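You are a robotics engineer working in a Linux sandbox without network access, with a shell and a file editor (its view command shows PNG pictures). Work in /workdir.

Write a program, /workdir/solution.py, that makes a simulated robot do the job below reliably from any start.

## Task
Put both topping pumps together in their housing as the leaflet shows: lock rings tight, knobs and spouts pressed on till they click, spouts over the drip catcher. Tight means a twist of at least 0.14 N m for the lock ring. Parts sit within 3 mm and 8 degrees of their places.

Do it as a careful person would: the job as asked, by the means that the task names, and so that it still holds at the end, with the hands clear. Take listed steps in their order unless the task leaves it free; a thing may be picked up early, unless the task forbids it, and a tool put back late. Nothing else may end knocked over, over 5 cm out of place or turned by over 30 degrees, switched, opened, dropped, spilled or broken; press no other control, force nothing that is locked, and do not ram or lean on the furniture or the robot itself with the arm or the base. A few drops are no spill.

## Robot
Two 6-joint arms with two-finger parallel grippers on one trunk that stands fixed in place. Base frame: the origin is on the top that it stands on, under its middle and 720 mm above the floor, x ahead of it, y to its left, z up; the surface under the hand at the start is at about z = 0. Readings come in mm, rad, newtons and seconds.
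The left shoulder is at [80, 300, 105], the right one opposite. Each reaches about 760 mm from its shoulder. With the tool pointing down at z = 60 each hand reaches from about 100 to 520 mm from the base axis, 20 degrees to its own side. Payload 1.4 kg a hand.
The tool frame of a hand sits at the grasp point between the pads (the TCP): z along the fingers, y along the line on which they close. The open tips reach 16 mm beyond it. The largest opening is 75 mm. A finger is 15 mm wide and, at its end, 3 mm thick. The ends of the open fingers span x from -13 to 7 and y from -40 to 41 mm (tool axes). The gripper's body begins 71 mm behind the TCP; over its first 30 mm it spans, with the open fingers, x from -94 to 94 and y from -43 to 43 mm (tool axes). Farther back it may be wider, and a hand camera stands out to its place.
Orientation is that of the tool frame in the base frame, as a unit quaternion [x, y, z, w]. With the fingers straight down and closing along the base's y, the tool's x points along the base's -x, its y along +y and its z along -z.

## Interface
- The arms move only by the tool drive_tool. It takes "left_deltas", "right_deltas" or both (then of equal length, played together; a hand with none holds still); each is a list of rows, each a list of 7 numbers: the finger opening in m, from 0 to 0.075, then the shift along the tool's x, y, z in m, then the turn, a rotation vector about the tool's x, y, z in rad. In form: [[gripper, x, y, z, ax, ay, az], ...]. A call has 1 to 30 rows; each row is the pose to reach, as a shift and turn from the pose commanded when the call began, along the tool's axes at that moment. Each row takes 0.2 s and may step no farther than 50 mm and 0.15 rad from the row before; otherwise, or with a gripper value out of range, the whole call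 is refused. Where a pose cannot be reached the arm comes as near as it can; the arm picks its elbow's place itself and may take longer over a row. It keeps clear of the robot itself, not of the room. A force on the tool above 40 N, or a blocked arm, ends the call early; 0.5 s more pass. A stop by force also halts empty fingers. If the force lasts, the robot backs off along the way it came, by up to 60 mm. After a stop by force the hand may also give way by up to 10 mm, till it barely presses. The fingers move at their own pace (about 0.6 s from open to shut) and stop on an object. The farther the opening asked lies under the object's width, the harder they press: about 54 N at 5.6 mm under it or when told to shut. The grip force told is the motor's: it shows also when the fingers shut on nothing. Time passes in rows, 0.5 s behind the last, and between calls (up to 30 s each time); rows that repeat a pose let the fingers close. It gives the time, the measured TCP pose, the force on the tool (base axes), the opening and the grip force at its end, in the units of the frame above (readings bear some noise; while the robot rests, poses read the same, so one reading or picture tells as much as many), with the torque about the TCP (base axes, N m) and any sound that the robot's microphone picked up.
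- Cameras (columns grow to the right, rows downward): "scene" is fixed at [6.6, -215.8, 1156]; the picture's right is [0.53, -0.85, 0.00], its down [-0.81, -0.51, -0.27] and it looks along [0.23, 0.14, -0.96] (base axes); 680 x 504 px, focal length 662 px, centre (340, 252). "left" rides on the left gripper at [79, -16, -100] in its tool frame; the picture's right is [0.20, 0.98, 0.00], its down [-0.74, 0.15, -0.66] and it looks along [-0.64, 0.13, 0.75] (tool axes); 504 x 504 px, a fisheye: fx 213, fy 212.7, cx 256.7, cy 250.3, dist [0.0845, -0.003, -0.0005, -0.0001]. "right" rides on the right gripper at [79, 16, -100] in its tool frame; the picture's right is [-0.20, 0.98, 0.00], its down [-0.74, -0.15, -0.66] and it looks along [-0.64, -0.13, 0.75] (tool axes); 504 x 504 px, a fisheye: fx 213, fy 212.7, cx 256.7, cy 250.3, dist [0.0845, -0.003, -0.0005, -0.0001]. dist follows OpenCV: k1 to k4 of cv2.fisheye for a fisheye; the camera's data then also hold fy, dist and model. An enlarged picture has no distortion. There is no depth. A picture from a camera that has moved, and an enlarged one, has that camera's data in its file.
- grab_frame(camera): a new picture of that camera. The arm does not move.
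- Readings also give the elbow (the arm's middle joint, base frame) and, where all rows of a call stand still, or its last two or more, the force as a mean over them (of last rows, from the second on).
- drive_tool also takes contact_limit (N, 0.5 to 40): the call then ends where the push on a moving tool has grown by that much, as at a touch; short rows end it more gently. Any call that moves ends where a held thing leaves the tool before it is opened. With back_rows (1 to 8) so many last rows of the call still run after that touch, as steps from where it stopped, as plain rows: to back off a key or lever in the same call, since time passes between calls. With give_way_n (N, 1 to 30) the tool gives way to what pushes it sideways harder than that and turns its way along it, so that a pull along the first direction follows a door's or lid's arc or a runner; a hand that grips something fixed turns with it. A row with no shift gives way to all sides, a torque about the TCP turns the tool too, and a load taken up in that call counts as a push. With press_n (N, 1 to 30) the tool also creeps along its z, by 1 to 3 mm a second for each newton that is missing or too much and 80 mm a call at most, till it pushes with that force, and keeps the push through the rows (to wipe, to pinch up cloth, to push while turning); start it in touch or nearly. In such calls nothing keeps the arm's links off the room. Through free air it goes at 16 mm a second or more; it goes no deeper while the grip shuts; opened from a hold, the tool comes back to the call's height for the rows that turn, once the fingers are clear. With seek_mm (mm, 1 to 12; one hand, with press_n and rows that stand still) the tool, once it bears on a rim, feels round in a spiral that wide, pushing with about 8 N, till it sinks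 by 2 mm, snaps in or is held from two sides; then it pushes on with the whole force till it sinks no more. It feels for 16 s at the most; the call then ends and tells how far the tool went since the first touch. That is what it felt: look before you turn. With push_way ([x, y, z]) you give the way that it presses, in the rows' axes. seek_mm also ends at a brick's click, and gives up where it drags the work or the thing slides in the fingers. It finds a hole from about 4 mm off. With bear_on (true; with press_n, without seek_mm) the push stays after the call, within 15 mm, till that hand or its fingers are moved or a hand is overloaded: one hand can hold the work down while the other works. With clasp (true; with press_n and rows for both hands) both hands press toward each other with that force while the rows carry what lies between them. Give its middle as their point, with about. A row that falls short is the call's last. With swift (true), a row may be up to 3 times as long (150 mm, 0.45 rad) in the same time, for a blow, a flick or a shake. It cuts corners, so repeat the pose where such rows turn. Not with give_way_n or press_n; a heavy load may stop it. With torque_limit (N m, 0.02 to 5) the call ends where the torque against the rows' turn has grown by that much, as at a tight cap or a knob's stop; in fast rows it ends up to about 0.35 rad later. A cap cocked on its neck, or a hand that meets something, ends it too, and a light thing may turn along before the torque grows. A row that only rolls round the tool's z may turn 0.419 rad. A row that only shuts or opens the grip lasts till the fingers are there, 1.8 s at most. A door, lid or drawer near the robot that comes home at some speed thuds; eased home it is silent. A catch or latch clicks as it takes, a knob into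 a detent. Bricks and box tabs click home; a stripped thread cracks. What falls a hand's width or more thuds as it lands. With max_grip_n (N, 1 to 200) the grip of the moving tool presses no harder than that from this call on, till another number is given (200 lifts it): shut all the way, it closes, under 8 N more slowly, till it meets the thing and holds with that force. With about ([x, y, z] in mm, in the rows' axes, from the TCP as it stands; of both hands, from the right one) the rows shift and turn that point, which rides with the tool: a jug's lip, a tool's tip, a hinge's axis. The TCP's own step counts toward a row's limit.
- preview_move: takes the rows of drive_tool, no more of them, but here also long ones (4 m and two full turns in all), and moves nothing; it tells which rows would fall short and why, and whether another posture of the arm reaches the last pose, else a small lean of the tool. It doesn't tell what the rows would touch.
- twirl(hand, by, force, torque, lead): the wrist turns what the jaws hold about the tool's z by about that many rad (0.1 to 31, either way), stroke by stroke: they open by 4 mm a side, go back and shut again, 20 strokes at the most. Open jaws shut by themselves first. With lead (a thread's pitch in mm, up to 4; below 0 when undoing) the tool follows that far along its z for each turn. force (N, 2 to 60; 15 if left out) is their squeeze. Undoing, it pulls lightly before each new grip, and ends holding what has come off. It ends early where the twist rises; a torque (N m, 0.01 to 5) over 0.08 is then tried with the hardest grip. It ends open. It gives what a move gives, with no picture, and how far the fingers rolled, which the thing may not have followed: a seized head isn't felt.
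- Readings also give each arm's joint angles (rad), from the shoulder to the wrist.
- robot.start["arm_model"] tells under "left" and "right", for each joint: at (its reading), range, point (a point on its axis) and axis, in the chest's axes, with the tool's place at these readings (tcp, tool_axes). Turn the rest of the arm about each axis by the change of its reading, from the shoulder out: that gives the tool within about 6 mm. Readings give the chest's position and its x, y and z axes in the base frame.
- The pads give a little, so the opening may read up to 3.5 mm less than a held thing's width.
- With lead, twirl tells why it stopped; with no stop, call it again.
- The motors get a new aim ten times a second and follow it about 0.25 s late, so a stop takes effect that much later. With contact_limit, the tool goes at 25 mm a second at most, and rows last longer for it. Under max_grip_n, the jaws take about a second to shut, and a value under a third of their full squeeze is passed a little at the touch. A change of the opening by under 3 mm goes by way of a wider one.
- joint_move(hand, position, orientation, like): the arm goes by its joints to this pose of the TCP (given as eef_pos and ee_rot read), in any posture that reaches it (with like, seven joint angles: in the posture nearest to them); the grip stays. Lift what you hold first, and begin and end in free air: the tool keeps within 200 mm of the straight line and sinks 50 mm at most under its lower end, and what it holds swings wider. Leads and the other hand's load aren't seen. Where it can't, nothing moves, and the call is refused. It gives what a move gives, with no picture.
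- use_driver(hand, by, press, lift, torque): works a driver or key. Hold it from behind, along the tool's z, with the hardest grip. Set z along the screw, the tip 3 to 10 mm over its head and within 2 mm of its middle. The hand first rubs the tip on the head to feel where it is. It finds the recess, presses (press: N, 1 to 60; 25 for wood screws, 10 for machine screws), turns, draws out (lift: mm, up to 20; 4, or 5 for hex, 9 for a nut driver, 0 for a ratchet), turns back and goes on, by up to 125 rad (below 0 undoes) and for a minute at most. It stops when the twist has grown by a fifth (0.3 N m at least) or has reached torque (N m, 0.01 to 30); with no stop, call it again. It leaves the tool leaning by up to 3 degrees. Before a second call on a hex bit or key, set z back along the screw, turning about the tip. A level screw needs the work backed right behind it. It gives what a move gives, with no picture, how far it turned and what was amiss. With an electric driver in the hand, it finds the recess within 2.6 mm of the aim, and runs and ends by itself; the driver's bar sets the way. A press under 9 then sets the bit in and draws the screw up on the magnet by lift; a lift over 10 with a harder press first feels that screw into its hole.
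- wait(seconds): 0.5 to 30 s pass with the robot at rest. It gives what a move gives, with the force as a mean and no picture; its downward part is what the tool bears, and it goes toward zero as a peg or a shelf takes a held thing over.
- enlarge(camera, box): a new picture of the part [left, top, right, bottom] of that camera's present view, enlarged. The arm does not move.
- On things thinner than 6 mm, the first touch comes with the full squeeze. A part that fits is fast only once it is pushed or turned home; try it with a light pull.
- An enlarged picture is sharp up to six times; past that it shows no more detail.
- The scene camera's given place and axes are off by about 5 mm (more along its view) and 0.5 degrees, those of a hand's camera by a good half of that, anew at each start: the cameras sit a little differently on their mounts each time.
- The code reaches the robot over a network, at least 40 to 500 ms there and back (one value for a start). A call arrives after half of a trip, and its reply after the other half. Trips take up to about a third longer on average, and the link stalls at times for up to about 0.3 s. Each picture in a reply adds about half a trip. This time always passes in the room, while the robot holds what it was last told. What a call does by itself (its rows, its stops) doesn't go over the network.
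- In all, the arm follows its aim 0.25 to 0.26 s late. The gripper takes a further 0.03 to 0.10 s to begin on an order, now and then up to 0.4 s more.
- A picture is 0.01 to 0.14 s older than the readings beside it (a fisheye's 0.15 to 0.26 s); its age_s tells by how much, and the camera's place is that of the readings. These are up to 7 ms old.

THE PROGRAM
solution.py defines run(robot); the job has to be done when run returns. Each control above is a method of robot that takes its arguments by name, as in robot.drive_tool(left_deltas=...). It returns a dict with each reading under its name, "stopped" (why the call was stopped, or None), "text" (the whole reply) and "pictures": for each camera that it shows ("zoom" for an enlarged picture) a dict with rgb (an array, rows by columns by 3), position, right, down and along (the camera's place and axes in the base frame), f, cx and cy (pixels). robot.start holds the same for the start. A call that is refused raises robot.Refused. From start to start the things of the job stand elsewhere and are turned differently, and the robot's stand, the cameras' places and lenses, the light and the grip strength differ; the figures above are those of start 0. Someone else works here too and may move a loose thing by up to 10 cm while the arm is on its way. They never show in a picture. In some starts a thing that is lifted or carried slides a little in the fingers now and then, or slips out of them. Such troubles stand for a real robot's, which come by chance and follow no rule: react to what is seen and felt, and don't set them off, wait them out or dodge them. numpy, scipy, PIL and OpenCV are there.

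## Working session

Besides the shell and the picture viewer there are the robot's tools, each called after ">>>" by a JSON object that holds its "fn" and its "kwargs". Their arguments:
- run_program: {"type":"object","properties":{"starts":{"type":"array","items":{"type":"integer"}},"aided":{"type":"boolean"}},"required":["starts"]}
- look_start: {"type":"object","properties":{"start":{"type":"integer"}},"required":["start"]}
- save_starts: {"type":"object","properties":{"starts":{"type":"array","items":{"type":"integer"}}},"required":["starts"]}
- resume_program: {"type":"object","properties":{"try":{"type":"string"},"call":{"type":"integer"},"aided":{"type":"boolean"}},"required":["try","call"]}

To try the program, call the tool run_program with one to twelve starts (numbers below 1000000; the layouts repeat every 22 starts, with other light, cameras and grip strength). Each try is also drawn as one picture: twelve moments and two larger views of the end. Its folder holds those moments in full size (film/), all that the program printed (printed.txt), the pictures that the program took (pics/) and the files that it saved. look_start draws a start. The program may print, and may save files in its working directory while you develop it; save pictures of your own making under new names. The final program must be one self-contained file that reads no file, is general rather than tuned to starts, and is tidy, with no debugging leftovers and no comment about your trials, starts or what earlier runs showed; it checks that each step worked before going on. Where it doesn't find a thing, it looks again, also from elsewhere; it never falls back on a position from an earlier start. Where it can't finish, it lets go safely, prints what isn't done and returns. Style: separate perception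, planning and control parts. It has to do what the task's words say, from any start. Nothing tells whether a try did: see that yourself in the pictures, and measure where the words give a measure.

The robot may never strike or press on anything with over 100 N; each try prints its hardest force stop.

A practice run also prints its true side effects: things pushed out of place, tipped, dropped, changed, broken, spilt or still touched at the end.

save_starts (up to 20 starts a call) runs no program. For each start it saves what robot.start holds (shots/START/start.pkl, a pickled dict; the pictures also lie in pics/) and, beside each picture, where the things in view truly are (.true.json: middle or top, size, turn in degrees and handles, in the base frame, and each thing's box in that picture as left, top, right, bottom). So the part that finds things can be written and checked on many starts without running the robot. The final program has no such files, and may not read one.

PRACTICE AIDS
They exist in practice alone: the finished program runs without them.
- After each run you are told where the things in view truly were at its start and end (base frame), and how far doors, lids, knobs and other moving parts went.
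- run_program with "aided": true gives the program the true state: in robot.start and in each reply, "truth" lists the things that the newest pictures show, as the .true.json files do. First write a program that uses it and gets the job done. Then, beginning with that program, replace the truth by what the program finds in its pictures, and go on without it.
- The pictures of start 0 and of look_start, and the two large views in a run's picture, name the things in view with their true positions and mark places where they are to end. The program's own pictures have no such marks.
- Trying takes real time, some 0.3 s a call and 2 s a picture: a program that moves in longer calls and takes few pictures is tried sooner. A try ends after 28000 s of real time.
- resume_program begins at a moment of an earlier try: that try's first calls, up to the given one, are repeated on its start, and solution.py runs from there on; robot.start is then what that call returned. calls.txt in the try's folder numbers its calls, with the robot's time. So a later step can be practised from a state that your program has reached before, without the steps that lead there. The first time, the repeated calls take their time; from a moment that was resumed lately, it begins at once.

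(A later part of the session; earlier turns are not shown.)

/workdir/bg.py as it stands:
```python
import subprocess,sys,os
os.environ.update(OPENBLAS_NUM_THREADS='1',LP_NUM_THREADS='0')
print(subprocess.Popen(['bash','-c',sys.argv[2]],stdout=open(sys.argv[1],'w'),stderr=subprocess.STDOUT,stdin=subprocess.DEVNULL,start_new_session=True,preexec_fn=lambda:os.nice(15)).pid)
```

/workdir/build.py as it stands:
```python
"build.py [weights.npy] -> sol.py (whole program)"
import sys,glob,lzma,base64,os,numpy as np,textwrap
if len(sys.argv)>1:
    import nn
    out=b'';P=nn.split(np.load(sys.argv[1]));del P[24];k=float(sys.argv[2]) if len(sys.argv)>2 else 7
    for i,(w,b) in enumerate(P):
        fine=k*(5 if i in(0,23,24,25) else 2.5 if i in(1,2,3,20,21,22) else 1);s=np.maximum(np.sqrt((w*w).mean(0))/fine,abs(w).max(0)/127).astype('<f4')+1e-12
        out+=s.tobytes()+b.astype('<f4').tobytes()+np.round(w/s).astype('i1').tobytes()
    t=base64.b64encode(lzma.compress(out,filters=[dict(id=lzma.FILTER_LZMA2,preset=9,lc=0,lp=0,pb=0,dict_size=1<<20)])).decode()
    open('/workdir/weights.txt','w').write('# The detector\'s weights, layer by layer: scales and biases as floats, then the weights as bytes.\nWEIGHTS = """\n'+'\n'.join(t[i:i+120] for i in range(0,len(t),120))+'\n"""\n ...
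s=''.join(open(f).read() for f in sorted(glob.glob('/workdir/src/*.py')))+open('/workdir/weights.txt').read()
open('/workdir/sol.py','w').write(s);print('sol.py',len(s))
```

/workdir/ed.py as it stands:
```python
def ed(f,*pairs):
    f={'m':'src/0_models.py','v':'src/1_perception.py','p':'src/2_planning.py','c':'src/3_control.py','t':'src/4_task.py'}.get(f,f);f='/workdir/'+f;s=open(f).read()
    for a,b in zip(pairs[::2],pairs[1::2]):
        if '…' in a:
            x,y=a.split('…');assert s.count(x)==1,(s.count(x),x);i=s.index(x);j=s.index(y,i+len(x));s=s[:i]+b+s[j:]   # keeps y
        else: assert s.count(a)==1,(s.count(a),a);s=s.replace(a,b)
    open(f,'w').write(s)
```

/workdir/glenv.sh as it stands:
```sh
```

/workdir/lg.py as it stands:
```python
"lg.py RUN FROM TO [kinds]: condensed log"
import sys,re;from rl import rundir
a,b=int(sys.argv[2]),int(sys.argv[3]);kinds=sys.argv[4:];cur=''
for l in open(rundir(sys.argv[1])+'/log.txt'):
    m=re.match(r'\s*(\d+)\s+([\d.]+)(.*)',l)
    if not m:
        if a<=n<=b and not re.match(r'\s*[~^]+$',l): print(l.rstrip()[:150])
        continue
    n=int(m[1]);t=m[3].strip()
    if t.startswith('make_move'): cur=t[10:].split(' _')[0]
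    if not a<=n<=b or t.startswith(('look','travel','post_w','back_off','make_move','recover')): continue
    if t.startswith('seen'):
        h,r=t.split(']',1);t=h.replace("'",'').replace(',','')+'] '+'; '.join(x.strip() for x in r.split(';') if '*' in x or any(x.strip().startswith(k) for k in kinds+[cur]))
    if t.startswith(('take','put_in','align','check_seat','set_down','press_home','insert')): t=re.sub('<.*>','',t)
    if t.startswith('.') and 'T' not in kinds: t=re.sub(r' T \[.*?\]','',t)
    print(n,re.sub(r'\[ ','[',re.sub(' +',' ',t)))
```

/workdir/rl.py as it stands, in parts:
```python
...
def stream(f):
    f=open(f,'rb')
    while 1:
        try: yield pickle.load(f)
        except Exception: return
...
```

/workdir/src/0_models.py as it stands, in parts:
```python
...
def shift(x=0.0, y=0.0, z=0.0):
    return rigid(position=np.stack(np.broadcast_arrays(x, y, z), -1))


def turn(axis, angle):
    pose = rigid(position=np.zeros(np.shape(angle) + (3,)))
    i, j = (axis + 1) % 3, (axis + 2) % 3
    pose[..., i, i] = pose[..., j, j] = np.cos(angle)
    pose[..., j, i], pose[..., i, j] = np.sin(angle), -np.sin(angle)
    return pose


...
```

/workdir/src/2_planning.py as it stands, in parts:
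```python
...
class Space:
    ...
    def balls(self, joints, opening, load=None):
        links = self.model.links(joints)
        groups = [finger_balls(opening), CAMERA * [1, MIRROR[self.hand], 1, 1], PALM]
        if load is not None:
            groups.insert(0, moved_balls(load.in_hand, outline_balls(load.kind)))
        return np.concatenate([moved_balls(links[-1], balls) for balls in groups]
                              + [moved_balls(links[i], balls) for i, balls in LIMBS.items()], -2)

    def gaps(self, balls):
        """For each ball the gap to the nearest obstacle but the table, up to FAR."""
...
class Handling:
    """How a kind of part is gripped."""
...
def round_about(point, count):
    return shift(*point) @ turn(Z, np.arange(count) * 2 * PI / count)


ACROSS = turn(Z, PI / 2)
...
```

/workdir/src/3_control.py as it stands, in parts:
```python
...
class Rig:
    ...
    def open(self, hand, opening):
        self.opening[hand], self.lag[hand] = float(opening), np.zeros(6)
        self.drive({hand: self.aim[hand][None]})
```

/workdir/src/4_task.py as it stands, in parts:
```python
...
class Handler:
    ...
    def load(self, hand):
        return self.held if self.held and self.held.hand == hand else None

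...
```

```bash
cd /workdir; python3 lg.py 016:55 350 470 | grep -v -E " seen | align | insert " | cut -c1-170 | sed -n 1,80p
```

```text
350 . r 1 [351.6 -173.6 150.6] F [1.3 0.8 0.9] w 57.7
351 . r 1 {'max_grip_n': 10} [350.6 -174.2 150.7] F [-0.1 0.1 0.2] w 45.8
352 . r 30 {'torque_limit': 0.22} [351.7 -173.7 150.2] F [-1.9 0.8 0. ] w 45.9 stopped in row 10 (right hand): the torque grew by the amount asked; the commanded pose is 
353 . r 2 [351.6 -173.6 150.2] F [0.7 0.9 0.1] w 46.0
354 . r 1 [351.6 -173.7 150.2] F [0.6 0.7 0.4] w 58.2
354 stroke right .. 10
355 . r 7 [350.7 -174.1 150.9] F [-0.5 0.5 0.7] w 58.2
356 . r 1 {'max_grip_n': 10} [350.5 -174.4 150.8] F [0. 0.5 0.5] w 45.5
357 . r 30 {'torque_limit': 0.22} [350. -173.3 146.6] F [2. 0.9 2.5] w 46.7
358 . r 19 {'torque_limit': 0.22} [351.4 -171.5 146.5] F [0.7 0.6 2.3] w 46.7
359 . r 2 [351. -169.5 146.4] F [-2. -1.5 0.5] w 46.7
360 . r 1 [351.5 -170.1 146.4] F [0.7 0.1 0.2] w 57.7
360 stroke right .. 16.126105674500092
361 . r 30 [352. -173.3 150.4] F [-1.3 0.2 -0.9] w 57.7
362 . r 1 [351.5 -173.2 151.4] F [1.2 0.6 0.5] w 57.7
363 . r 1 {'max_grip_n': np.float64(16.126105674500092)} [350.8 -174.2 151.4] F [-0.2 -0. 0. ] w 45.7
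364 . r 30 {'torque_limit': 0.22} [350.9 -174.1 151.3] F [0.2 0.8 -0.3] w 45.7 stopped in row 5 (right hand): the torque grew by the amount asked; the commanded pose is n
365 . r 2 [350.9 -174. 151.2] F [0.1 0.3 0.1] w 45.7
366 . r 1 [350.6 -173.7 151.2] F [-0.1 0. -0.1] w 57.8
367 . r 17 [350.7 -173.6 150.6] F [0.4 0.6 0.3] w 57.8
368 . r 6 [343.3 -177.1 203. ] F [-1.1 -0.7 -0.4] w 57.8
368 plan <spout left from [375. 76. 15.] to [292. -177. 117.] w12.0 g[-13.9 -25. 46.9] gz[1. -0. 0.1] tilt 0/96> 0.8s
369 . r 23 [323.7 -274.3 183.3] F [0.3 0.7 0.6] w 57.8
369 take 
370 . l 14 [403.5 71.8 85. ] F [0.5 0.7 1. ] w 38.8
372 . l 6 [400.9 72.6 29.8] F [1. -0.7 0.1] w 38.8
374 . l 1 {'max_grip_n': 54} [400.2 71.6 32. ] F [1.5 -0.9 2.3] w 18.1
375 . l 1 [399.8 73. 29.4] F [-1. 1.2 0.2] w 38.9
375 SETBACK the fingers missed the spout
376 . l 6 [399.8 73.5 79.2] F [-0.9 0.8 -0.6] w 38.9
376 plan <spout left from [376. 76. 15.] to [205. 60. 12.] w17.0 g[-10.6 0. 16.2] gz[1. 0. 0.3] tilt 9/9> 0.9s
377 . r 7 [281.6 -280.9 140.3] F [1. -0.3 0.8] w 57.8
377 take 
378 . l 17 [364.1 101.8 84. ] F [0.6 -1.2 0.7] w 39.6
380 . l 6 [374.6 99.4 32.8] F [-0.5 -0.5 0.8] w 39.6
382 . l 3 [374.1 100.9 30.5] F [0.2 -1.7 -0.2] w 39.6
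384 . l 3 [373.2 99.9 30.4] F [0.2 -0.1 0.4] w 39.6
386 . l 1 {'max_grip_n': 54} [373.6 100.8 30.5] F [-0.1 -0.1 0.3] w 15.5
387 . l 6 [373.7 101.4 72.8] F [-0.8 -0.4 -2. ] w 15.4
387 set_down 
388 . l 9 [222.1 63.2 69.3] F [1.4 -0.3 -1.3] w 15.4
392 . l 3 [224.1 65. 69.8] F [-0.5 1.2 -0.6] w 15.4
396 . l 8 [228.4 65.6 51. ] F [-0.4 0.4 0.4] w 15.4
397 . l 5 [229.9 63.6 31.3] F [-0.1 -0.7 5.2] w 15.4
398 . l 5 [227.6 66.8 68.2] F [0. 0.1 -1.2] w 15.4
401 SETBACK the spout slid in the fingers
401 plan <spout left from [245. 52. 53.] to [217. 94. 12.] w15.5 g[-12.9 0. 22.2] gz[1. 0. 0.2] tilt 8/8> 0.6s
401 set_down 
402 . l 14 [238.2 73.9 70.8] F [0.1 0.5 0.2] w 15.4
406 . l 7 [238. 73.2 52.5] F [-0.4 0.7 0. ] w 15.4
407 . l 5 [238.8 72.3 39.8] F [1.4 0. 10.4] w 15.4
408 . l 5 [238.3 74. 68.3] F [0. 0.4 -0.5] w 15.4
412 . l 7 [237.8 73.8 54.1] F [0.3 0.2 -0.2] w 15.4
413 . l 5 [237.8 72.7 40.1] F [1.6 -1. 9.3] w 15.4
414 . l 5 [237. 75. 69.] F [-0.3 0.4 -1.6] w 15.4
418 . l 7 [239.6 73.5 54.8] F [0.9 -0.2 0.6] w 15.4
419 . l 5 [242.4 72.5 33.4] F [0.2 -0.1 2.8] w 15.4
420 . l 5 [238.9 76. 72.3] F [-0.1 1.6 -0.4] w 15.4
424 . l 7 [237.1 75.9 53.2] F [-0.2 0.3 -0.1] w 15.4
425 . l 5 [239.6 76.7 34.8] F [0.6 1.2 4.6] w 15.4
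426 . l 5 [236.6 77.3 70.4] F [-0.5 1. -1.1] w 15.4
430 . l 7 [234.9 72.4 53.3] F [0.5 0.7 0.1] w 15.4
431 . l 5 [235.8 71.3 40.1] F [1.3 -0.9 11.4] w 15.4
432 . l 5 [234.9 72.2 68.7] F [0. 1.1 -0.8] w 15.4
432 SETBACK it didn't go in
432 plan <spout left from [220. 56. 55.] to [327. 79. 12.] w15.5 g[-13.6 0.8 18. ] gz[1. 0. 0.3] tilt 9/9> 0.5s
432 set_down 
433 . l 7 [348.9 66.1 74. ] F [-1. 0.2 -0.8] w 15.4
437 . l 3 [349.7 66.1 69.8] F [-0.6 1.2 -0.7] w 15.4
441 . l 7 [352.1 64.8 50.5] F [0.4 1. 0.5] w 15.4
442 . l 5 [352.6 63.8 31.1] F [0.6 -0.5 3. ] w 15.4
443 . l 5 [351.1 65.1 65.9] F [2.9 -2.1 -0.2] w 15.4
447 . l 8 [351.8 65.2 53.8] F [-1. 0.3 0. ] w 15.4
448 . l 4 [350.3 65.8 67.4] F [0. -0.4 -1.2] w 15.4
452 . l 7 [352.8 62.7 55.5] F [-0.4 -0.2 0.7] w 15.4
453 . l 4 [351.6 64. 69.5] F [-0.8 1.2 -1.3] w 15.4
457 . l 7 [348.5 65.9 52.6] F [-0.2 0.8 0.5] w 15.4
458 . l 5 [347.9 65.9 30.6] F [1.7 -0.7 3.7] w 15.4
459 . l 5 [347.5 67.3 67.7] F [-0.2 0.6 -0.1] w 15.4
463 . l 3 [350.1 64.1 73.2] F [-0.3 1.2 0. ] w 15.4
```

```bash
cd /workdir
(. ./glenv.sh; python3 bg.py label.log 'python3 label.py 014:10 016:53 016:55 016:58 016:64'); grep -n -i -E "finger" synth.py | cut -c1-260 | head; grep -n -i -E "def (board|catcher|spout|body)" -A12 synth.py | cut -c1-240 | head -70;  python3 rl.py 016:58 550 552 625 627 532 537 -p
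```

```text
5946
57:MESH={k:[glr.Mesh(models.build(k),MATS)] for k in 'housing jar catcher body spout plunger ring red brown spring ball leaflet finger palm'.split()}
136:        hi=add(*held) if held else None;w+=U(-1,1);add('palm',G);ci=add('cam'+a,G);add('finger',G@tr(0,w/2,0));add('finger',G@np.diag([1.,-1,1,1])@tr(0,w/2,0))
168:WK=dict(ball=2.5,spring=1.2,plunger=1.2,ring=1,red=.8,brown=.8,spout=.6,body=.5,jar=.3,catcher=.4,housing=.6,teal=.12,blue=.12,leaflet=.25,finger=.5)
```

View /tmp/m.png

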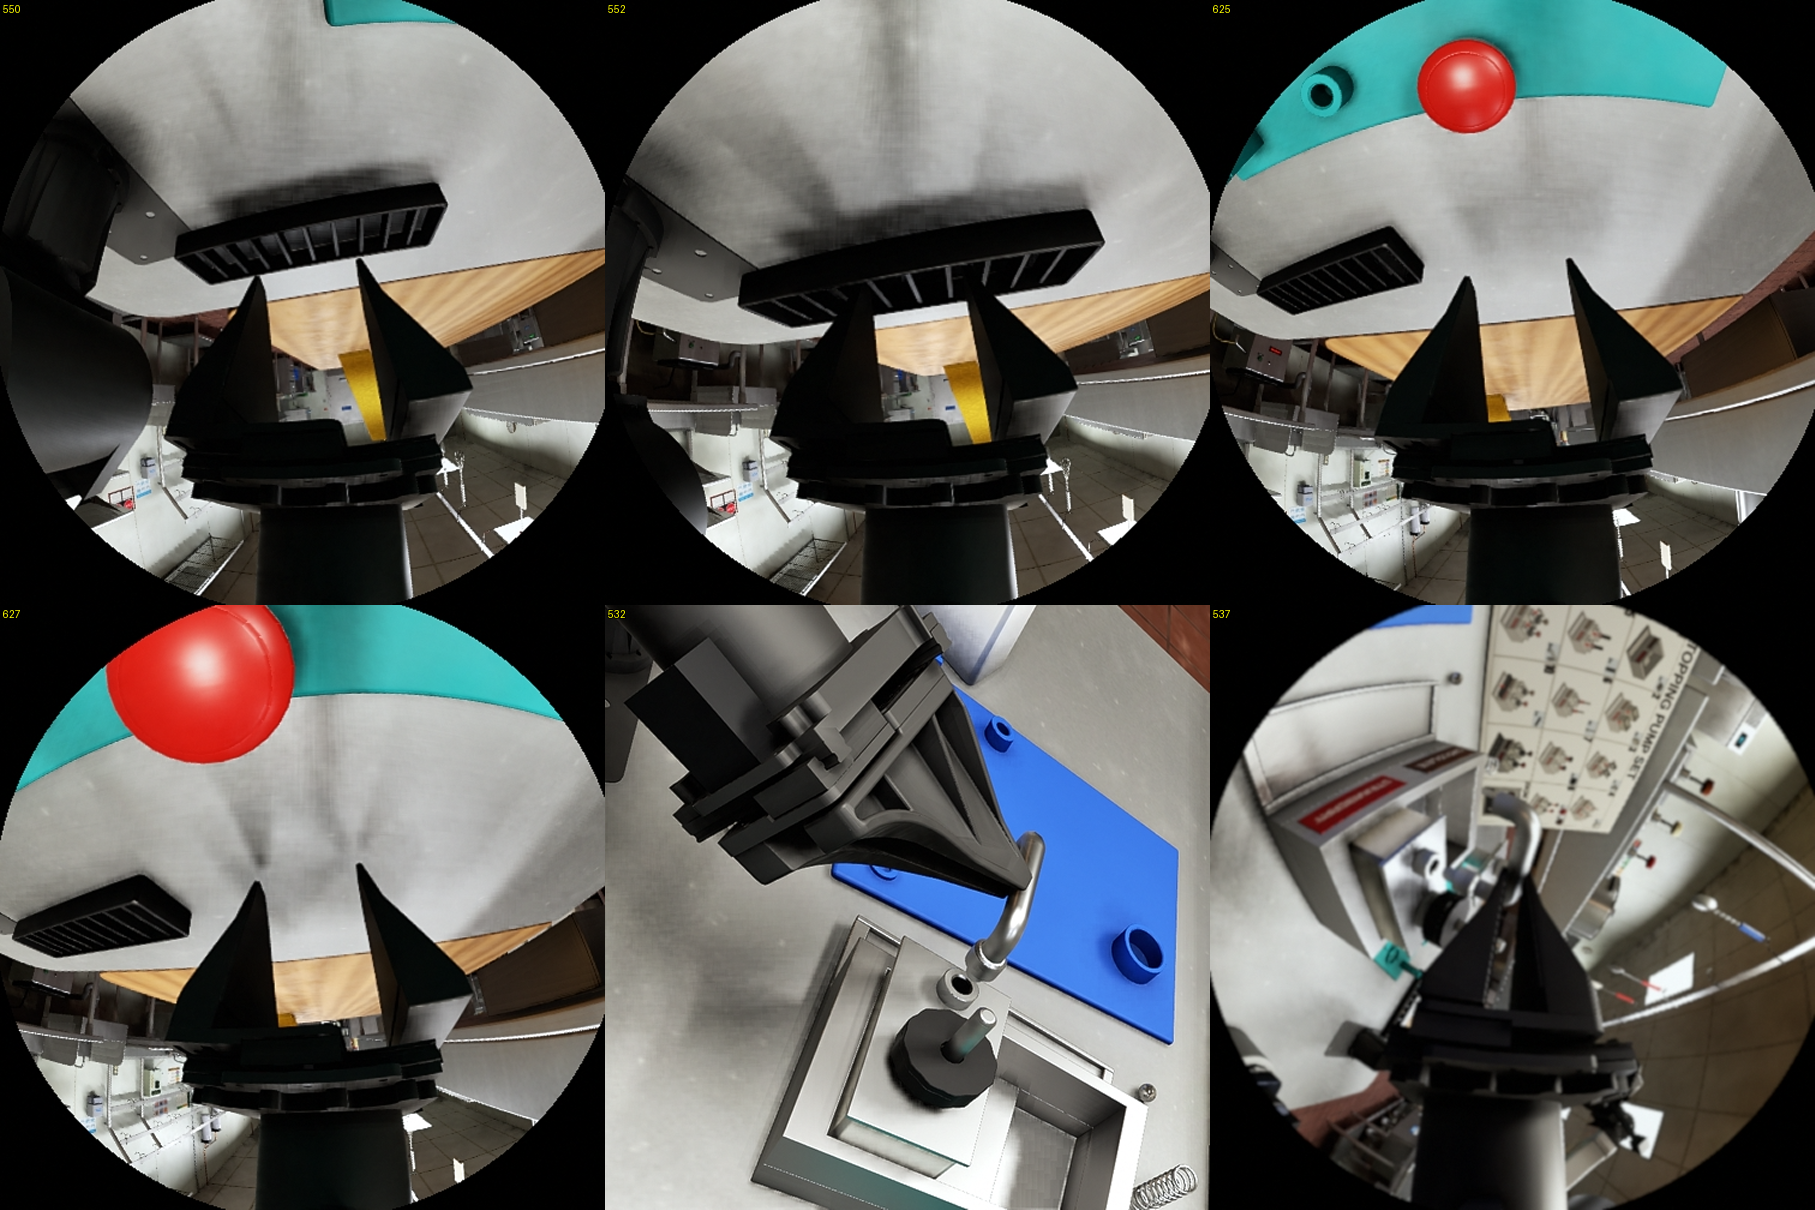

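```bash
cd /workdir; grep -E "^ (55[1-5]) " runs/016_start58/log.txt | cut -c1-200; grep -n -i -E "'(finger|catcher|spout)'" -A7 models.py | cut -c1-260 | head -60; grep -n -E "88" models.py | cut -c1-250 | head; ls runs/016_start58/film; python3 - <<'E'
import json,glob
for p in glob.glob('shots/*/pics/*scene*.true.json')[:1]+glob.glob('shots/*/*scene*.true.json')[:1]:
    for t in json.load(open(p)): 
        if isinstance(t,dict) and t.get('name') in('drip catcher','spout'): print(t)
E
```

```text
 551  798.9   . r 6  [ 168.6 -397.    24.2] F [-0.1  1.7  0.8] T [0.0, 0.09, -0.01] w 50.4  
 551  798.9   look right
 552  798.9   seen ['r1'] brown knob [-2.   4.6  0.6] 17/0; spout [-0.8  3.6  0.5] 96/96; catcher [-1.9 -2.2 -1.3] 0/0
 553  800.5   . r 1 {'max_grip_n': 35} [ 169.2 -397.4   24.3] F [-0.9  0.2  1.2] T [-0.05, -0.1, 0.01] w 38.4  
 554  802.1   . r 5  [ 168.8 -395.3   59.2] F [ 0.2 -0.2 -6.7] T [-0.11, -0.41, 0.01] w 39.0  
 554  802.1  set_down <catcher right from [ 169. -403.    9.] to [145.  76.   0.] w39.0 g[-0.  -6.  22.4] gz[ 0.   0.5 -0.9] tilt 30/30>
 554  802.1   travel right [1.5 0.5 1.4 1.3 0.5 1.7]
 555  803.8    . r 25  [ 209.  -378.1   90.2] F [ 2.4 -0.7  1.3] T [0.0, -0.01, -0.03] w 16.4 stopped in row 5 (right hand): the held thing left the tool; the commanded pose is now the measured one st
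 555  803.8    SETBACK stopped in row 5 (right hand): the held thing left the tool; the commanded pose is now the measured one
 555  803.8 recover
 555  803.8 make_move catcher
 555  803.8  plan <catcher right from [ 169. -403.    9.] to [142. -78.   0.] w38.4 g[-0.  -6.  22.4] gz[ 0.   0.5 -0.9] tilt 30/30> 0.5s
 555  803.8  post_watcher right _ [142.  -77.5  45. ]
 555  803.8   travel left [-0.2  0.2  1.5  1.4  0.6 -1.8]
59:    if base=='catcher':
60-        add(loft([rr(-p.bx,p.bx,-p.by,p.by,0,p.r),rr(-p.x,p.x,-p.y,p.y,p.h,p.r),rr(-p.x+p.t,p.x-p.t,-p.y+p.t,p.y-p.t,p.h,p.r*.6),rr(-p.bx+p.t,p.bx-p.t,-p.by+p.t,p.by-p.t,2,p.r*.6)],1,1),'black')
61-        for i in range(-4,5): add(box(i*p.pitch-1.2,i*p.pitch+1.2,-p.y+p.t,p.y-p.t,2,p.rz),'black')
62-    if base=='body':
63-        add(rev([(p.r-1.5,0),(p.r,1.5),(p.r,p.pz-p.pt)],(0,p.ny,0),caps=(1,0)),'steel')
64-        add(rev([(p.r+.01,p.pz-.001),(p.r,p.pz),(p.r,p.h-.4),(p.r-.4,p.h),(p.rc,p.h),(p.ri,p.h-2),(p.ri,6)],(0,p.ny,0),caps=(0,1)),'steel')
65-        add(rev([(p.sr+.01,p.pz-.001),(p.sr,p.pz),(p.sr,p.sh),(p.sc,p.sh),(p.si,p.sh-1.7),(p.si,p.pz+.05)],(0,p.sy,0),24,(0,1)),'steel')
66-        a=np.arange(32)*2*np.pi/32;d=np.c_[np.cos(a),np.sin(a)];sq=d/np.abs(d).max(1)[:,None]
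--
76:    if base=='spout':
77-        add(rev([(p.sr-1.5,0),(p.sr,2),(p.sr,p.sl),(p.cr-.5,p.sl),(p.cr,p.sl+.5),(p.cr,p.cz-1.5),(p.cr-1.5,p.cz),(p.r,p.cz)],n=24),'steel')
78-        A,B,C,D=(0,0,p.cz),(0,0,p.h),(0,-p.L,p.h),(0,-p.L,p.nz);add(tube([A]+bend(A,B,C,p.b1)+bend(B,C,D,p.b2)+[D],p.r,20),'steel')
79-        add(rev([(4,p.nz-.05),(4,p.nz)],(0,-p.L,0),16),'black')
80-    if base=='plunger':
81-        add(rev([(p.R-1.2,0),(p.R,1.5),(p.R,p.ph-.4),(p.R-.4,p.ph)]),'white');add(rev([(p.r,p.ph),(p.r,p.tz),(p.tr,p.h)],n=24),'steel')
82-    if base=='ring':
83-        a=np.arange(48)*2*np.pi/48;R=np.tile([p.R,(p.R+p.R2)/2-.15,p.R2,(p.R+p.R2)/2-.15],12);C=lambda r,z:np.c_[r*np.cos(a),r*np.sin(a),np.full(48,z)]
--
102:    if base=='finger':   # the +y finger, inner face at y=0
103-        S=[(-60,-94,7.5,1.8,24),(-51,-94,7.3,1.6,21),(-48,-78,7.2,1.5,20),(-41,-60,7.1,1.3,17.5),(-32,-48,7,1,14.3),(-20,-37,6.8,.6,10),(-8,-26.5,6.6,.2,6),(14.5,-6.5,6.2,0,2.9),(16,-4.5,5,0,2.2)]
104-        add(loft([rr(x0,x1,y0,y1,z) for z,x0,x1,y0,y1 in S],1,1),'robot')
105-        add(box(-94,7.5,0,25,-64,-60),'robot')
106-    if base=='palm':
107-        add(box(-94,6,-42,42,-76,-71),'robot');add(box(-86,-2,-43,43,-85,-76),'robot')
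108-        for y in(-33,-11,11,33): add(loft([rr(-92,4,y-5,y+5,z,4) for z in(-84,-76)],1,1),'robot')
109-        add(rev([(28.5,-195),(28.5,-85)],(-44,0,0)),'robot');add(box(-95,-70,-12,12,-110,-85),'robot')
37: board=dict(x=110,y=140,h=8,cx=-48,cy=91,cr=22,ci=18,ch=30,row=-112,ax=-88,ar=9,ai=5,ah=12,bx=-34,br=8,bh=24,hx=26,hr=18,hi=14,hh=13,sx=88,sy=-48,sr=10,si=5.5,sh=20,ry=-110,rw=12,rd=6,rh=45,nz=41,nw=7.5),
00_0s.png
01_39s.png
02_80s.png
03_120s.png
04_174s.png
05_242s.png
06_303s.png
07_436s.png
08_603s.png
09_792s.png
10_883s.png
11_1017s.png
```

```bash
cd /workdir; python3 rl.py 016:53 418 419 443 444 463 464 -s=1 >/dev/null; python3 - <<'E'
import cv2
a=cv2.imread('/tmp/m.png');print(a.shape)
E
sed -n 1,40p rl.py | cut -c1-200; python3 lg.py 016:53 416 470 | grep seen | cut -c1-200
```

```text
(1008, 1512, 3)
"loading of harness runs"
import os;os.environ.setdefault('OPENBLAS_NUM_THREADS','1')
import pickle,glob,numpy as np,cv2,sys
from PIL import Image
def stream(f):
    f=open(f,'rb')
    while 1:
        try: yield pickle.load(f)
        except Exception: return
def rundir(run): return sorted(glob.glob(f'/workdir/runs/{run.replace(":","_start")}'))[-1]
def calls(run): return {c[0]:c for c in stream(rundir(run)+'/calls.pkl')}
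def pic(run,c):
    k,p=list(c[3]['pictures'].items())[0];return dict(p,rgb=cv2.imdecode(np.frombuffer(p['rgb'],'u1'),1))
def draw(p,det,v=None,s=1.4,names=False):
    import sol
    V=sol.View(0,'',p,det,None,None);im=cv2.resize(p['rgb'],None,fx=s,fy=s,interpolation=cv2.INTER_CUBIC);P=lambda p:tuple(np.round(((p+.5)*s-.5)*16).astype(int).tolist())
    for d,x in zip(V.seen,sol.pixels_of(p,V.seen['ray'])):
        cv2.circle(im,P(x),22,(0,255,0) if d['trust']>.5 else(255,160,0),-1,cv2.LINE_AA,4)
        if names: cv2.putText(im,str(d['mark']),tuple((x*s+2).astype(int).tolist()),0,.35,(255,0,0))
    for kind,pose,h,f in v['things'] if v else []:
        X=sol.carry(np.linalg.inv(v['pose'])@pose,sol.SHAPES[kind].marks)
        for x in sol.pixels_of(p,X[sol.in_picture(p,X)]): cv2.circle(im,P(x),64,(255,0,255),1,cv2.LINE_AA,4)
    return im
if __name__=='__main__':
    "rl.py RUN call... [-n names] [-p plain] [-s=scale]"
    import sol;from mont import mont
    run=sys.argv[1];C=calls(run);V={v['call']:v for v in stream(rundir(run)+'/views.pkl')};det=sol.Detector();N=[min(k for k in C if k>=int(a) and C[k][1] in('grab_frame','enlarge')) for a in sys.argv
    s=([float(a[3:]) for a in sys.argv if a[:3]=='-s=']+[1.2])[0]
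    ims=[cv2.resize(pic(run,C[n])['rgb'],None,fx=s,fy=s,interpolation=cv2.INTER_CUBIC) if '-p' in sys.argv else draw(pic(run,C[n]),det,V.get(n),s,'-n' in sys.argv) for n in N]
    mont(ims,'/tmp/m.png',min(len(ims),2 if len(ims)==4 else 3),labels=N)
419 seen [s12 l16 r8] *spout [2. -0.3 -1. ] 1/1
424 seen [s14 l17 r6] *spout [1. 0. -1.1] 1/1
429 seen [s14 l17 r7] *spout [1. 0.9 -0.5] 0/1
434 seen [s14 l17 r7] *spout [1.5 -0.1 -0.7] 0/1
439 seen [s14 l16 r8] *spout [0.9 0.1 -1.3] 0/2
444 seen [s14 l16 r8] *spout [0.9 0.1 -0.4] 0/1
449 seen [s15 l16 r8] *spout [0.7 0.6 0.2] 0/1
454 seen [s13 l17 r8] *spout [0.5 1.3 0. ] 0/1
459 seen [s14 l17 r8] *spout [0.6 -0.1 -0.7] 0/2
464 seen [s15 l15 r8] *spout [0.7 0.5 0.1] 1/2
469 seen [s15 l18 r7] *spout [1.2 1.2 -0.6] 0/1
```

View /tmp/m.png

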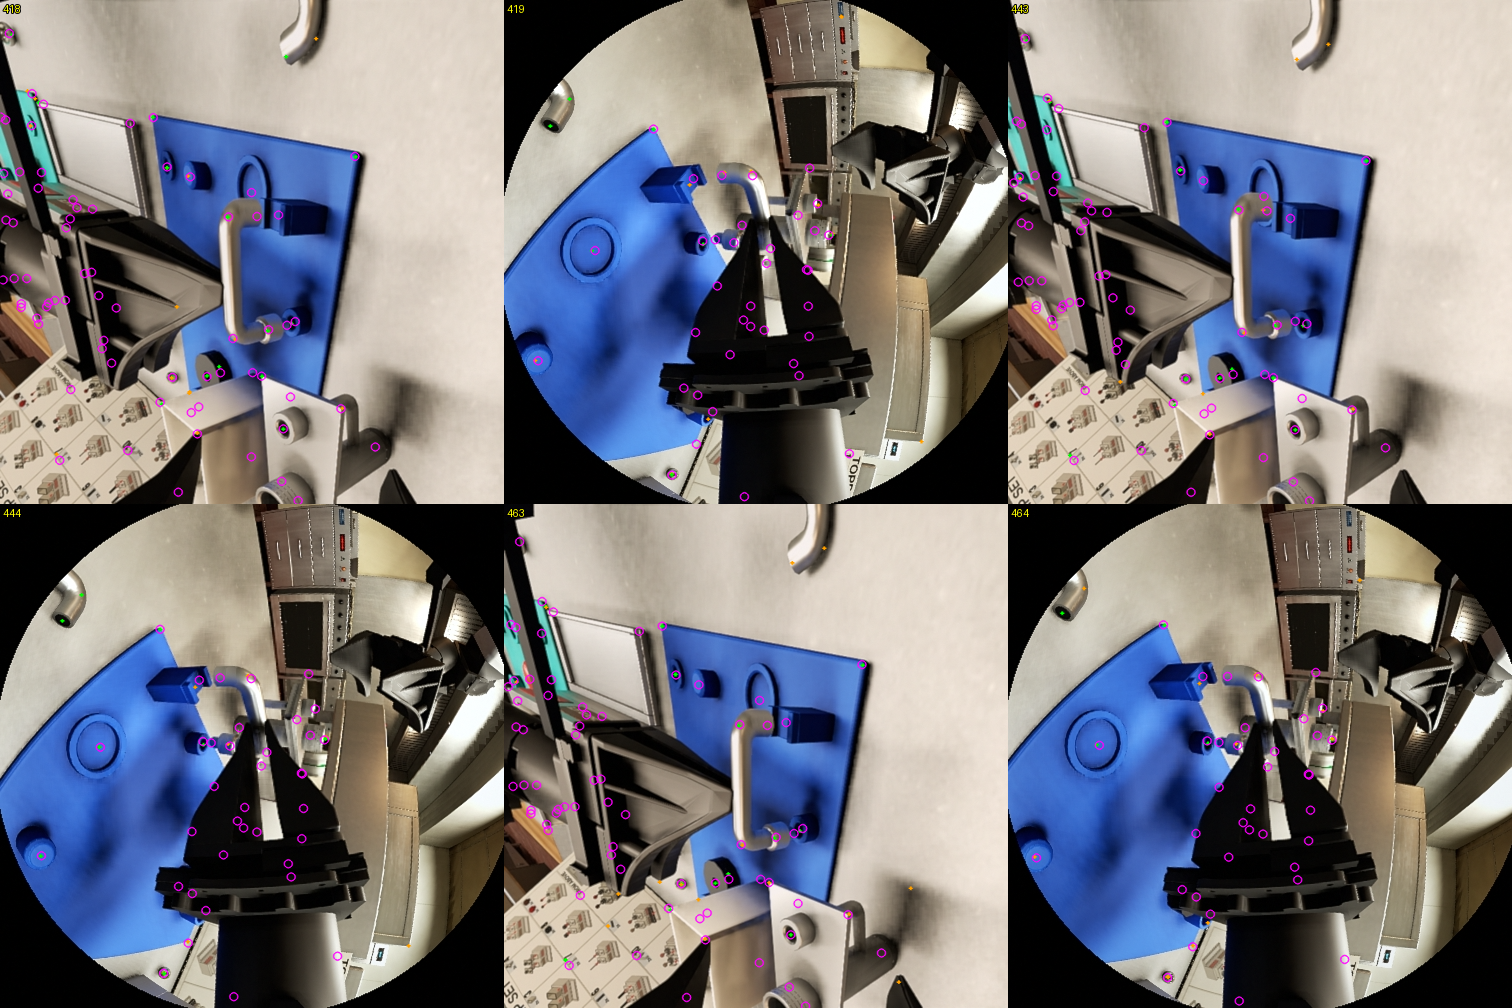

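```bash
cd /workdir; cat t_goal.py; cat t_plan.py; ls runs | tr '\n' ' '; cat label.log
```

```text
"offline: which grasps reach the seats, for the housing poses of all layouts"
import os;os.environ['OPENBLAS_NUM_THREADS']='1'
import sys,glob,pickle,time,harness as H,sol;from sol import *
HS=[(303,-25,-90),(303,-125,-90),(303,175,-90),(253,-175,-90),(325,-212,-94),(305,-206,89),(303,-225,-90),(287,184,93),(319,-223,-10),(322,75,-90),(179,-133,-88),(306,-66,-96),(298,70,171),(382,55,-89),(389,-39,87),(388,-228,7),(303,25,-90)]
def world_for(x,y,yaw,upto):
    w=World({h:rigid(np.array([[-.2*s,.98,0],[-.74,-.15*s,-.66],[-.64,-.13*s,.75]]).T,(79,16*s,-100)) for h,s in MIRROR.items()});h=Thing('housing',shift(x,y)@turn(Z,np.radians(yaw)))
    w.things=[h,Thing('leaflet',shift(565,y)@turn(Z,-PI/2))];F={}
    for st in STEPS:
        if st.kind==upto: break
        for s in st.sides: F[st.kind,s]=t=Thing(st.kind,F.get((st.base,s),h).pose@shift(s*st.seat[0],*st.seat[1:]),fitted=True);w.things.append(t)
    return w,F,st
if __name__=='__main__':
  for kind in sys.argv[1:]:
    G=grasps_for(kind);print(kind,len(G))
    for hs in HS:
        w,F,st=world_for(*hs,kind);out=[]
        for s in st.sides:
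            P=F.get((st.base,s),w.things[0]).pose@shift(s*st.seat[0],st.seat[1],st.seat[2]+st.drop)
            for h in HANDS:
                c,_=Space(w,h).access(P@alike(kind),G,st.stops[0]-st.drop);ok=np.isfinite(c);gz=G['pose'][:,X,Z]
                out.append(f"{h[0]}{ok.sum():4d} {c.min():4.1f}"+(f" ({(ok&(gz>.5)).sum():3d},{(ok&(gz<-.5)).sum():3d})" if kind=='spout' else ''))
        print(f'{str(hs):18}',' | '.join(out))
"offline: whole job with a fake robot from a survey checkpoint"
import os;os.environ['OPENBLAS_NUM_THREADS']='1'
import sys,glob,pickle,time,harness as H,sol;from sol import *
class Fake:
    class Refused(Exception): pass
    n=0;t=0;truth=[]
def drive(s,rows,**o):
    s.reading=dict(s.reading)
    for h,q in rows.items():
        T=tool_pose(h,np.vstack([s.aim[h],q]));d=to_step(inv(T[:-1])@T[1:]);assert norm(d[:,:3],axis=1).max()<50 and norm(d[:,3:],axis=1).max()<.15
        s.aim[h]=q[-1];s.reading[h+'_joint angles']=np.insert(mirrored(h,q[-1])+[0,0,0,0,PI/2,0],2,0);s.reading[h+'_width']=s.opening[h] or s.w
    H.W.n+=1;H.W.t+=.8+.2*len(q)
Rig.drive=drive;Assembly.look=lambda *a,**k:[];sol.support_for=lambda *a:9;Assembly.survey=lambda s:None
tk=Assembly.take
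def take(s,m): s.rig.w=m.grasp['width'];tk(s,m)
Assembly.take=take
def down(s,m): s.reach(m.hand,m.give)
Assembly.press_home=down;Assembly.search=lambda *a:False
H.CFG={};H.checkpoint=lambda j:None;H.VF=open('/dev/null','wb');H.dump_view=lambda *a:None;H.instrument();Assembly.PATIENCE=4
for run in sys.argv[1:]:
    H.W=Fake();H.W.start=pickle.load(open(f'runs/{run}/calls.pkl','rb'))[3];H.LOG=open(f'/tmp/plan_{run}.txt','w')
    job=H.JOB=H.load(min(glob.glob(f'runs/{run}/ck*'),key=os.path.getmtime));t0=time.process_time();out=[]
    for step in STEPS:
        n=H.W.t
        try:
            while job.open_sides(step): job.fit_one(step)
            out.append(f'{step.kind} {H.W.t-n:.0f}')
        except Setback as e:
            out.append(f'{step.kind} FAIL({len(job.world.all(step.kind))})')
            if job.held: job.held.hand=None
            for side in job.open_sides(step):
                t=Thing(step.kind,shift(z=-step.drop)@job.place(step,side).pose,fitted=True);job.world.things.append(t);job.world.memory=job.world.memory.extended([t]);job.fitted[step.kind,side]=t
    print(run,f'cpu {time.process_time()-t0:.0f} t {H.W.t:.0f}',', '.join(out),flush=True)
003_start9 004_start0 004_start1 004_start3 004_start4 005_start11 005_start12 005_start15 005_start18 005_start19 005_start21 005_start29 005_start30 005_start35 005_start38 005_start6 005_start9 006_start0 006_start12 006_start20 006_start35 007_start12 007_start23 007_start3 007_start9 008_start1 008_start10 008_start14 008_start7 009_start0 010_start0 011_start0 011_start1 011_start3 011_start4 012_start10 012_start3 012_start6 012_start9 013_start10 013_start3 013_start6 013_start9 014_start10 015_start0 015_start1 015_start10 015_start3 016_start53 016_start55 016_start58 016_start64 Traceback (most recent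 call last):
  File "/workdir/label.py", line 53, in <module>
    raw=pic(run,C[v['call']]);v['ok'],v['stray']=check(v,C[v['call']][3].get('truth') or []);seen=sol.placed(sol.View(0,'',raw,det,None,None).seen,v['pose']);v['fit']=0
                ~^^^^^^^^^^^
KeyError: 297
```

```bash
cd /workdir; sed -n 45,56p label.py | cut -c1-260; cat > e.py <<'E'
from ed import ed
ed('p','''    "spout": Handling(…    "catcher"''','''    "spout": Handling([(round_about((0, 0, 18), 24), 17, 0), (round_about((0, 0, 34), 12), 12, 0.5),
                       (round_about((0, -16, 48.3), 2) @ ACROSS, 12, 0.3)], (2, 9, 11, 12.5), 54, 0.5),
''','(0, 11, 14, 17), 35, 0.4)','(0, 9, 11.5, 13.5), 35, 0.4)',
'''        gap = np.minimum(self.gaps(balls[:, :-2]), balls[:, :-2, Z] - balls[:, :-2, 3])
        small = balls[:, :-2, 3] < 5
''','''        small = balls[:, :-2, 3] < 5
        balls[:, :-2, Z] += BRUSH * small
        gap = np.minimum(self.gaps(balls[:, :-2]), balls[:, :-2, Z] - balls[:, :-2, 3])
''','(tips[..., Z].min(1) > 2.5)','(tips[..., Z].min(1) > 2.5 - BRUSH)','''RING_WIDTH = 47.0
''','''BRUSH = 1.5        # the fingertips may brush what is under them
RING_WIDTH = 47.0
''')
E
python3 e.py; python3 build.py ema.npy; python3 t_goal.py spout
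```

```text
            elif vis>.025 and sc<5: L.append((CLS.index(name),*uo,sc,vis>.09 and sc<2.8,WK[k]*(1+2*(i<len(v['things']) and bool(v['things'][i][2] or v['things'][i][3])))))
            elif sc<5: L.append((CLS.index(name),*uo,sc,0,0))
    lost={k for k,s in SHAPES.items() if sum(t[0]==k for t in v['things'])<s.count}|{k for k in NAME for u in stray if u['name']==NAME[k]}
    return np.float32(L).reshape(-1,6),{c for k in lost for c in SHAPES[k].mark_ids}
for run in [a for a in sys.argv[1:] if a[0]!='-']:
    import harness
    d=rundir(run);C=calls(run);V=list(stream(d+'/views.pkl'));cams=harness.load(max(glob.glob(d+'/ck*.pkl'),key=os.path.getmtime)).world.cameras;out=[];S={}
    for v in V:
        raw=pic(run,C[v['call']]);v['ok'],v['stray']=check(v,C[v['call']][3].get('truth') or []);seen=sol.placed(sol.View(0,'',raw,det,None,None).seen,v['pose']);v['fit']=0
        for k,T,h,f in v['things']:
            i,j,ag=sol.best_pairs(carry(T,SHAPES[k].marks),SHAPES[k].mark_ids,seen,1.5);S.setdefault(k,[]).append((*carry(T,SHAPES[k].marks).ravel(),ag@seen['trust'][j]));v['fit']+=ag@seen['trust'][j]
    S={k:np.array(s) for k,s in S.items()}
sol.py 492232
spout 3183
(303, -25, -90)    l 127  0.8 ( 19,  0) | r 104  0.6 (  0,  0) | l  84  0.7 (  0,  0) | r 109  1.0 (  0, 30)
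(303, -125, -90)   l  98  0.7 ( 14,  0) | r  79  1.0 (  0,  0) | l   4  1.7 (  0,  0) | r  83  0.9 (  0, 17)
(303, 175, -90)    l  76  0.8 (  7,  0) | r   0  inf (  0,  0) | l  65  0.9 (  0,  0) | r  64  0.8 (  0, 14)
(253, -175, -90)   l  24  2.1 ( 17,  0) | r  81  0.7 (  0,  0) | l   0  inf (  0,  0) | r  53  1.1 (  0,  0)
(325, -212, -94)   l  56  1.2 ( 14,  0) | r  69  0.9 (  0,  0) | l   0  inf (  0,  0) | r  77  0.8 (  0,  6)
(305, -206, 89)    l   0  inf (  0,  0) | r  33  0.6 (  1,  0) | l  19  1.3 (  0, 19) | r  30  0.7 (  0,  0)
(303, -225, -90)   l  22  1.6 ( 17,  0) | r  66  0.9 (  0,  0) | l   0  inf (  0,  0) | r  50  0.8 (  0,  0)
(287, 184, 93)     l  29  0.9 (  0,  0) | r  17  1.2 ( 17,  0) | l  34  0.7 (  0,  3) | r   0  inf (  0,  0)
(319, -223, -10)   l  13  2.2 ( 13,  0) | r  10  2.0 (  9,  0) | l   0  inf (  0,  0) | r  10  1.8 (  0,  0)
(322, 75, -90)     l  86  0.9 ( 17,  0) | r  51  0.9 (  0,  0) | l  76  1.0 (  0,  0) | r 119  1.0 (  0, 22)
(179, -133, -88)   l  14  4.2 ( 14,  0) | r   4  2.3 (  0,  0) | l   0  inf (  0,  0) | r   0  inf (  0,  0)
(306, -66, -96)    l  81  1.0 ( 21,  0) | r 106  0.6 (  0,  0) | l  75  1.0 (  0,  0) | r 133  0.8 (  0, 30)
(298, 70, 171)     l  86  0.6 (  0,  0) | r  16  1.3 (  0,  0) | l 114  0.6 (  0,  6) | r  33  0.8 (  0,  8)
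(382, 55, -89)     l  96  0.8 ( 19,  0) | r  36  2.0 (  0,  0) | l  62  1.1 (  0,  0) | r  85  1.0 (  0, 21)
(389, -39, 87)     l   4  3.1 (  0,  0) | r  48  0.9 ( 25,  0) | l  43  1.2 (  0, 27) | r  12  1.6 (  0,  0)
(388, -228, 7)     l   3  6.3 (  3,  0) | r   4  4.4 (  4,  0) | l   0  inf (  0,  0) | r   0  inf (  0,  0)
(303, 25, -90)     l 109  1.0 ( 30,  0) | r  84  0.7 (  0,  0) | l 104  0.6 (  0,  0) | r 127  0.8 (  0, 19)
```

```bash
cd /workdir; cat > e.py <<'E'
from ed import ed
ed('p','''    "spout": Handling(…    "catcher"''','''    "spout": Handling([(round_about((0, 0, 18), 24), 17, 0), (round_about((0, 0, 34), 12), 12, 0.5)]
                      + [(shift(0, -18, 48.3) @ turn(Y, roll) @ round_about((0, 0, 0), 2) @ ACROSS, 12, 0.3 + abs(roll))
                         for roll in (0, 0.25, -0.25, 0.5, -0.5, 0.8, -0.8, 1.6, -1.6)], (2, 9, 11, 12.5), 54, 0.5),
''')
ed('label.py',"V=list(stream(d+'/views.pkl'))","V=[v for v in stream(d+'/views.pkl') if v['call'] in C]")
E
python3 e.py; python3 build.py ema.npy; (. ./glenv.sh; python3 bg.py label.log 'python3 label.py 014:10 016:53 016:55 016:58 016:64'); python3 t_goal.py spout; python3 t_goal.py catcher "red knob" "brown knob" | cut -c1-70
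```

```text
sol.py 491697
6070
spout 4087
(303, -25, -90)    l 260  0.3 ( 55,  0) | r 225  0.3 (  0, 19) | l 224  0.3 ( 32,  0) | r 236  0.4 (  0, 56)
(303, -125, -90)   l 297  0.3 (105,  0) | r 194  0.4 (  0, 15) | l 131  0.4 ( 36,  0) | r 183  0.5 (  0, 34)
(303, 175, -90)    l 177  0.6 ( 18,  0) | r  83  0.5 (  0, 40) | l 161  0.4 (  9,  0) | r 266  0.3 (  0,113)
(253, -175, -90)   l 222  0.3 (120,  0) | r 183  0.5 (  0, 15) | l  75  0.4 ( 40,  0) | r  90  1.0 (  0,  0)
(325, -212, -94)   l 246  0.6 (107,  0) | r 172  0.4 (  0,  9) | l  59  0.8 ( 36,  0) | r 187  0.6 (  0, 16)
(305, -206, 89)    l   9  1.7 (  0,  9) | r 110  0.5 ( 17,  0) | l 119  0.6 (  0, 91) | r  97  0.4 (  9,  0)
(303, -225, -90)   l 219  0.5 (120,  0) | r 159  0.5 (  0,  9) | l  36  0.7 ( 36,  0) | r 110  0.8 (  0,  4)
(287, 184, 93)     l  91  0.3 (  0, 12) | r 116  0.4 ( 83,  0) | l 104  0.5 (  0, 19) | r  16  1.0 (  8,  0)
(319, -223, -10)   l  54  1.6 ( 41,  0) | r  77  0.4 ( 37,  0) | l   3  4.0 (  0,  0) | r 131  0.2 ( 27,  0)
(322, 75, -90)     l 199  0.4 ( 37,  0) | r 184  0.4 (  0, 32) | l 199  0.3 ( 15,  0) | r 285  0.3 (  0, 79)
(179, -133, -88)   l  90  0.2 ( 48,  0) | r  77  0.3 (  0, 20) | l  52  0.2 ( 19,  0) | r   4  1.6 (  0,  0)
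(306, -66, -96)    l 218  0.3 ( 66,  0) | r 233  0.3 (  0, 21) | l 209  0.3 ( 28,  0) | r 250  0.4 (  0, 56)
(298, 70, 171)     l 217  0.3 (  0, 23) | r  65  0.6 (  0,  8) | l 239  0.4 (  0, 36) | r 102  0.6 (  0, 24)
(382, 55, -89)     l 240  0.4 ( 51,  0) | r 150  0.6 (  0, 28) | l 178  0.4 ( 21,  0) | r 244  0.4 (  0, 88)
(389, -39, 87)     l  45  0.8 (  0, 12) | r 136  0.4 ( 64,  0) | l 131  0.5 (  0, 73) | r  62  0.4 ( 12,  0)
(388, -228, 7)     l  29  2.6 ( 25,  0) | r  98  0.2 ( 41,  0) | l   0  inf (  0,  0) | r  96  0.2 ( 33,  0)
(303, 25, -90)     l 236  0.4 ( 56,  0) | r 224  0.3 (  0, 32) | l 225  0.3 ( 19,  0) | r 260  0.3 (  0, 55)
catcher 617
(303, -25, -90)    l   1  1.9 | r   1  2.2
(303, -125, -90)   l   1  1.7 | r   3  2.0
(303, 175, -90)    l   5  0.9 | r   0  inf
(253, -175, -90)   l   0  inf | r   5  0.9
(325, -212, -94)   l   0  inf | r   5  0.8
(305, -206, 89)    l   0  inf | r   7  0.4
(303, -225, -90)   l   0  inf | r   6  0.6
(287, 184, 93)     l   7  0.4 | r   0  inf
(319, -223, -10)   l   0  inf | r   1  1.6
(322, 75, -90)     l   1  2.6 | r   1  1.9
(179, -133, -88)   l   0  inf | r   0  inf
(306, -66, -96)    l   1  2.6 | r   2  1.9
(298, 70, 171)     l   1  1.6 | r   0  inf
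(382, 55, -89)     l   0  inf | r   0  inf
(389, -39, 87)     l   0  inf | r   0  inf
(388, -228, 7)     l   0  inf | r   1  1.6
(303, 25, -90)     l   1  2.2 | r   1  1.9
red knob 136
(303, -25, -90)    l  28  1.3 | r  46  0.8
(303, -125, -90)   l  20  2.3 | r  44  0.8
(303, 175, -90)    l  34  0.8 | r  29  1.7
(253, -175, -90)   l  16  2.4 | r  26  0.9
(325, -212, -94)   l   9  4.1 | r  47  0.8
(305, -206, 89)    l  28  1.4 | r  21  1.0
(303, -225, -90)   l   9  4.1 | r  43  0.8
(287, 184, 93)     l  16  1.5 | r  20  2.3
(319, -223, -10)   l  16  2.4 | r  27  0.8
(322, 75, -90)     l  44  0.8 | r  40  0.9
(179, -133, -88)   l  25  1.7 | r  20  1.3
(306, -66, -96)    l  24  1.7 | r  46  0.8
(298, 70, 171)     l  42  0.8 | r  42  0.8
(382, 55, -89)     l  37  1.3 | r  29  1.3
(389, -39, 87)     l  43  0.8 | r  32  0.8
(388, -228, 7)     l  15  2.9 | r  39  0.8
(303, 25, -90)     l  34  0.9 | r  42  0.8
brown knob 136
(303, -25, -90)    l  42  0.8 | r  34  0.9
(303, -125, -90)   l  31  1.3 | r  46  0.8
(303, 175, -90)    l  48  0.8 | r  15  2.9
(253, -175, -90)   l  32  1.1 | r  42  0.8
(325, -212, -94)   l  20  2.3 | r  42  0.8
(305, -206, 89)    l  16  2.6 | r  20  1.4
(303, -225, -90)   l  20  2.2 | r  43  0.8
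(287, 184, 93)     l  24  0.9 | r  41  1.2
(319, -223, -10)   l  27  1.7 | r  29  0.9
(322, 75, -90)     l  38  0.8 | r  20  1.8
(179, -133, -88)   l  41  0.8 | r  26  0.9
(306, -66, -96)    l  44  0.9 | r  29  0.8
(298, 70, 171)     l  43  0.8 | r  37  0.8
(382, 55, -89)     l  41  0.8 | r  20  2.1
(389, -39, 87)     l  28  1.3 | r  47  0.8
(388, -228, 7)     l  20  2.3 | r  47  0.8
(303, 25, -90)     l  46  0.8 | r  28  1.3
```

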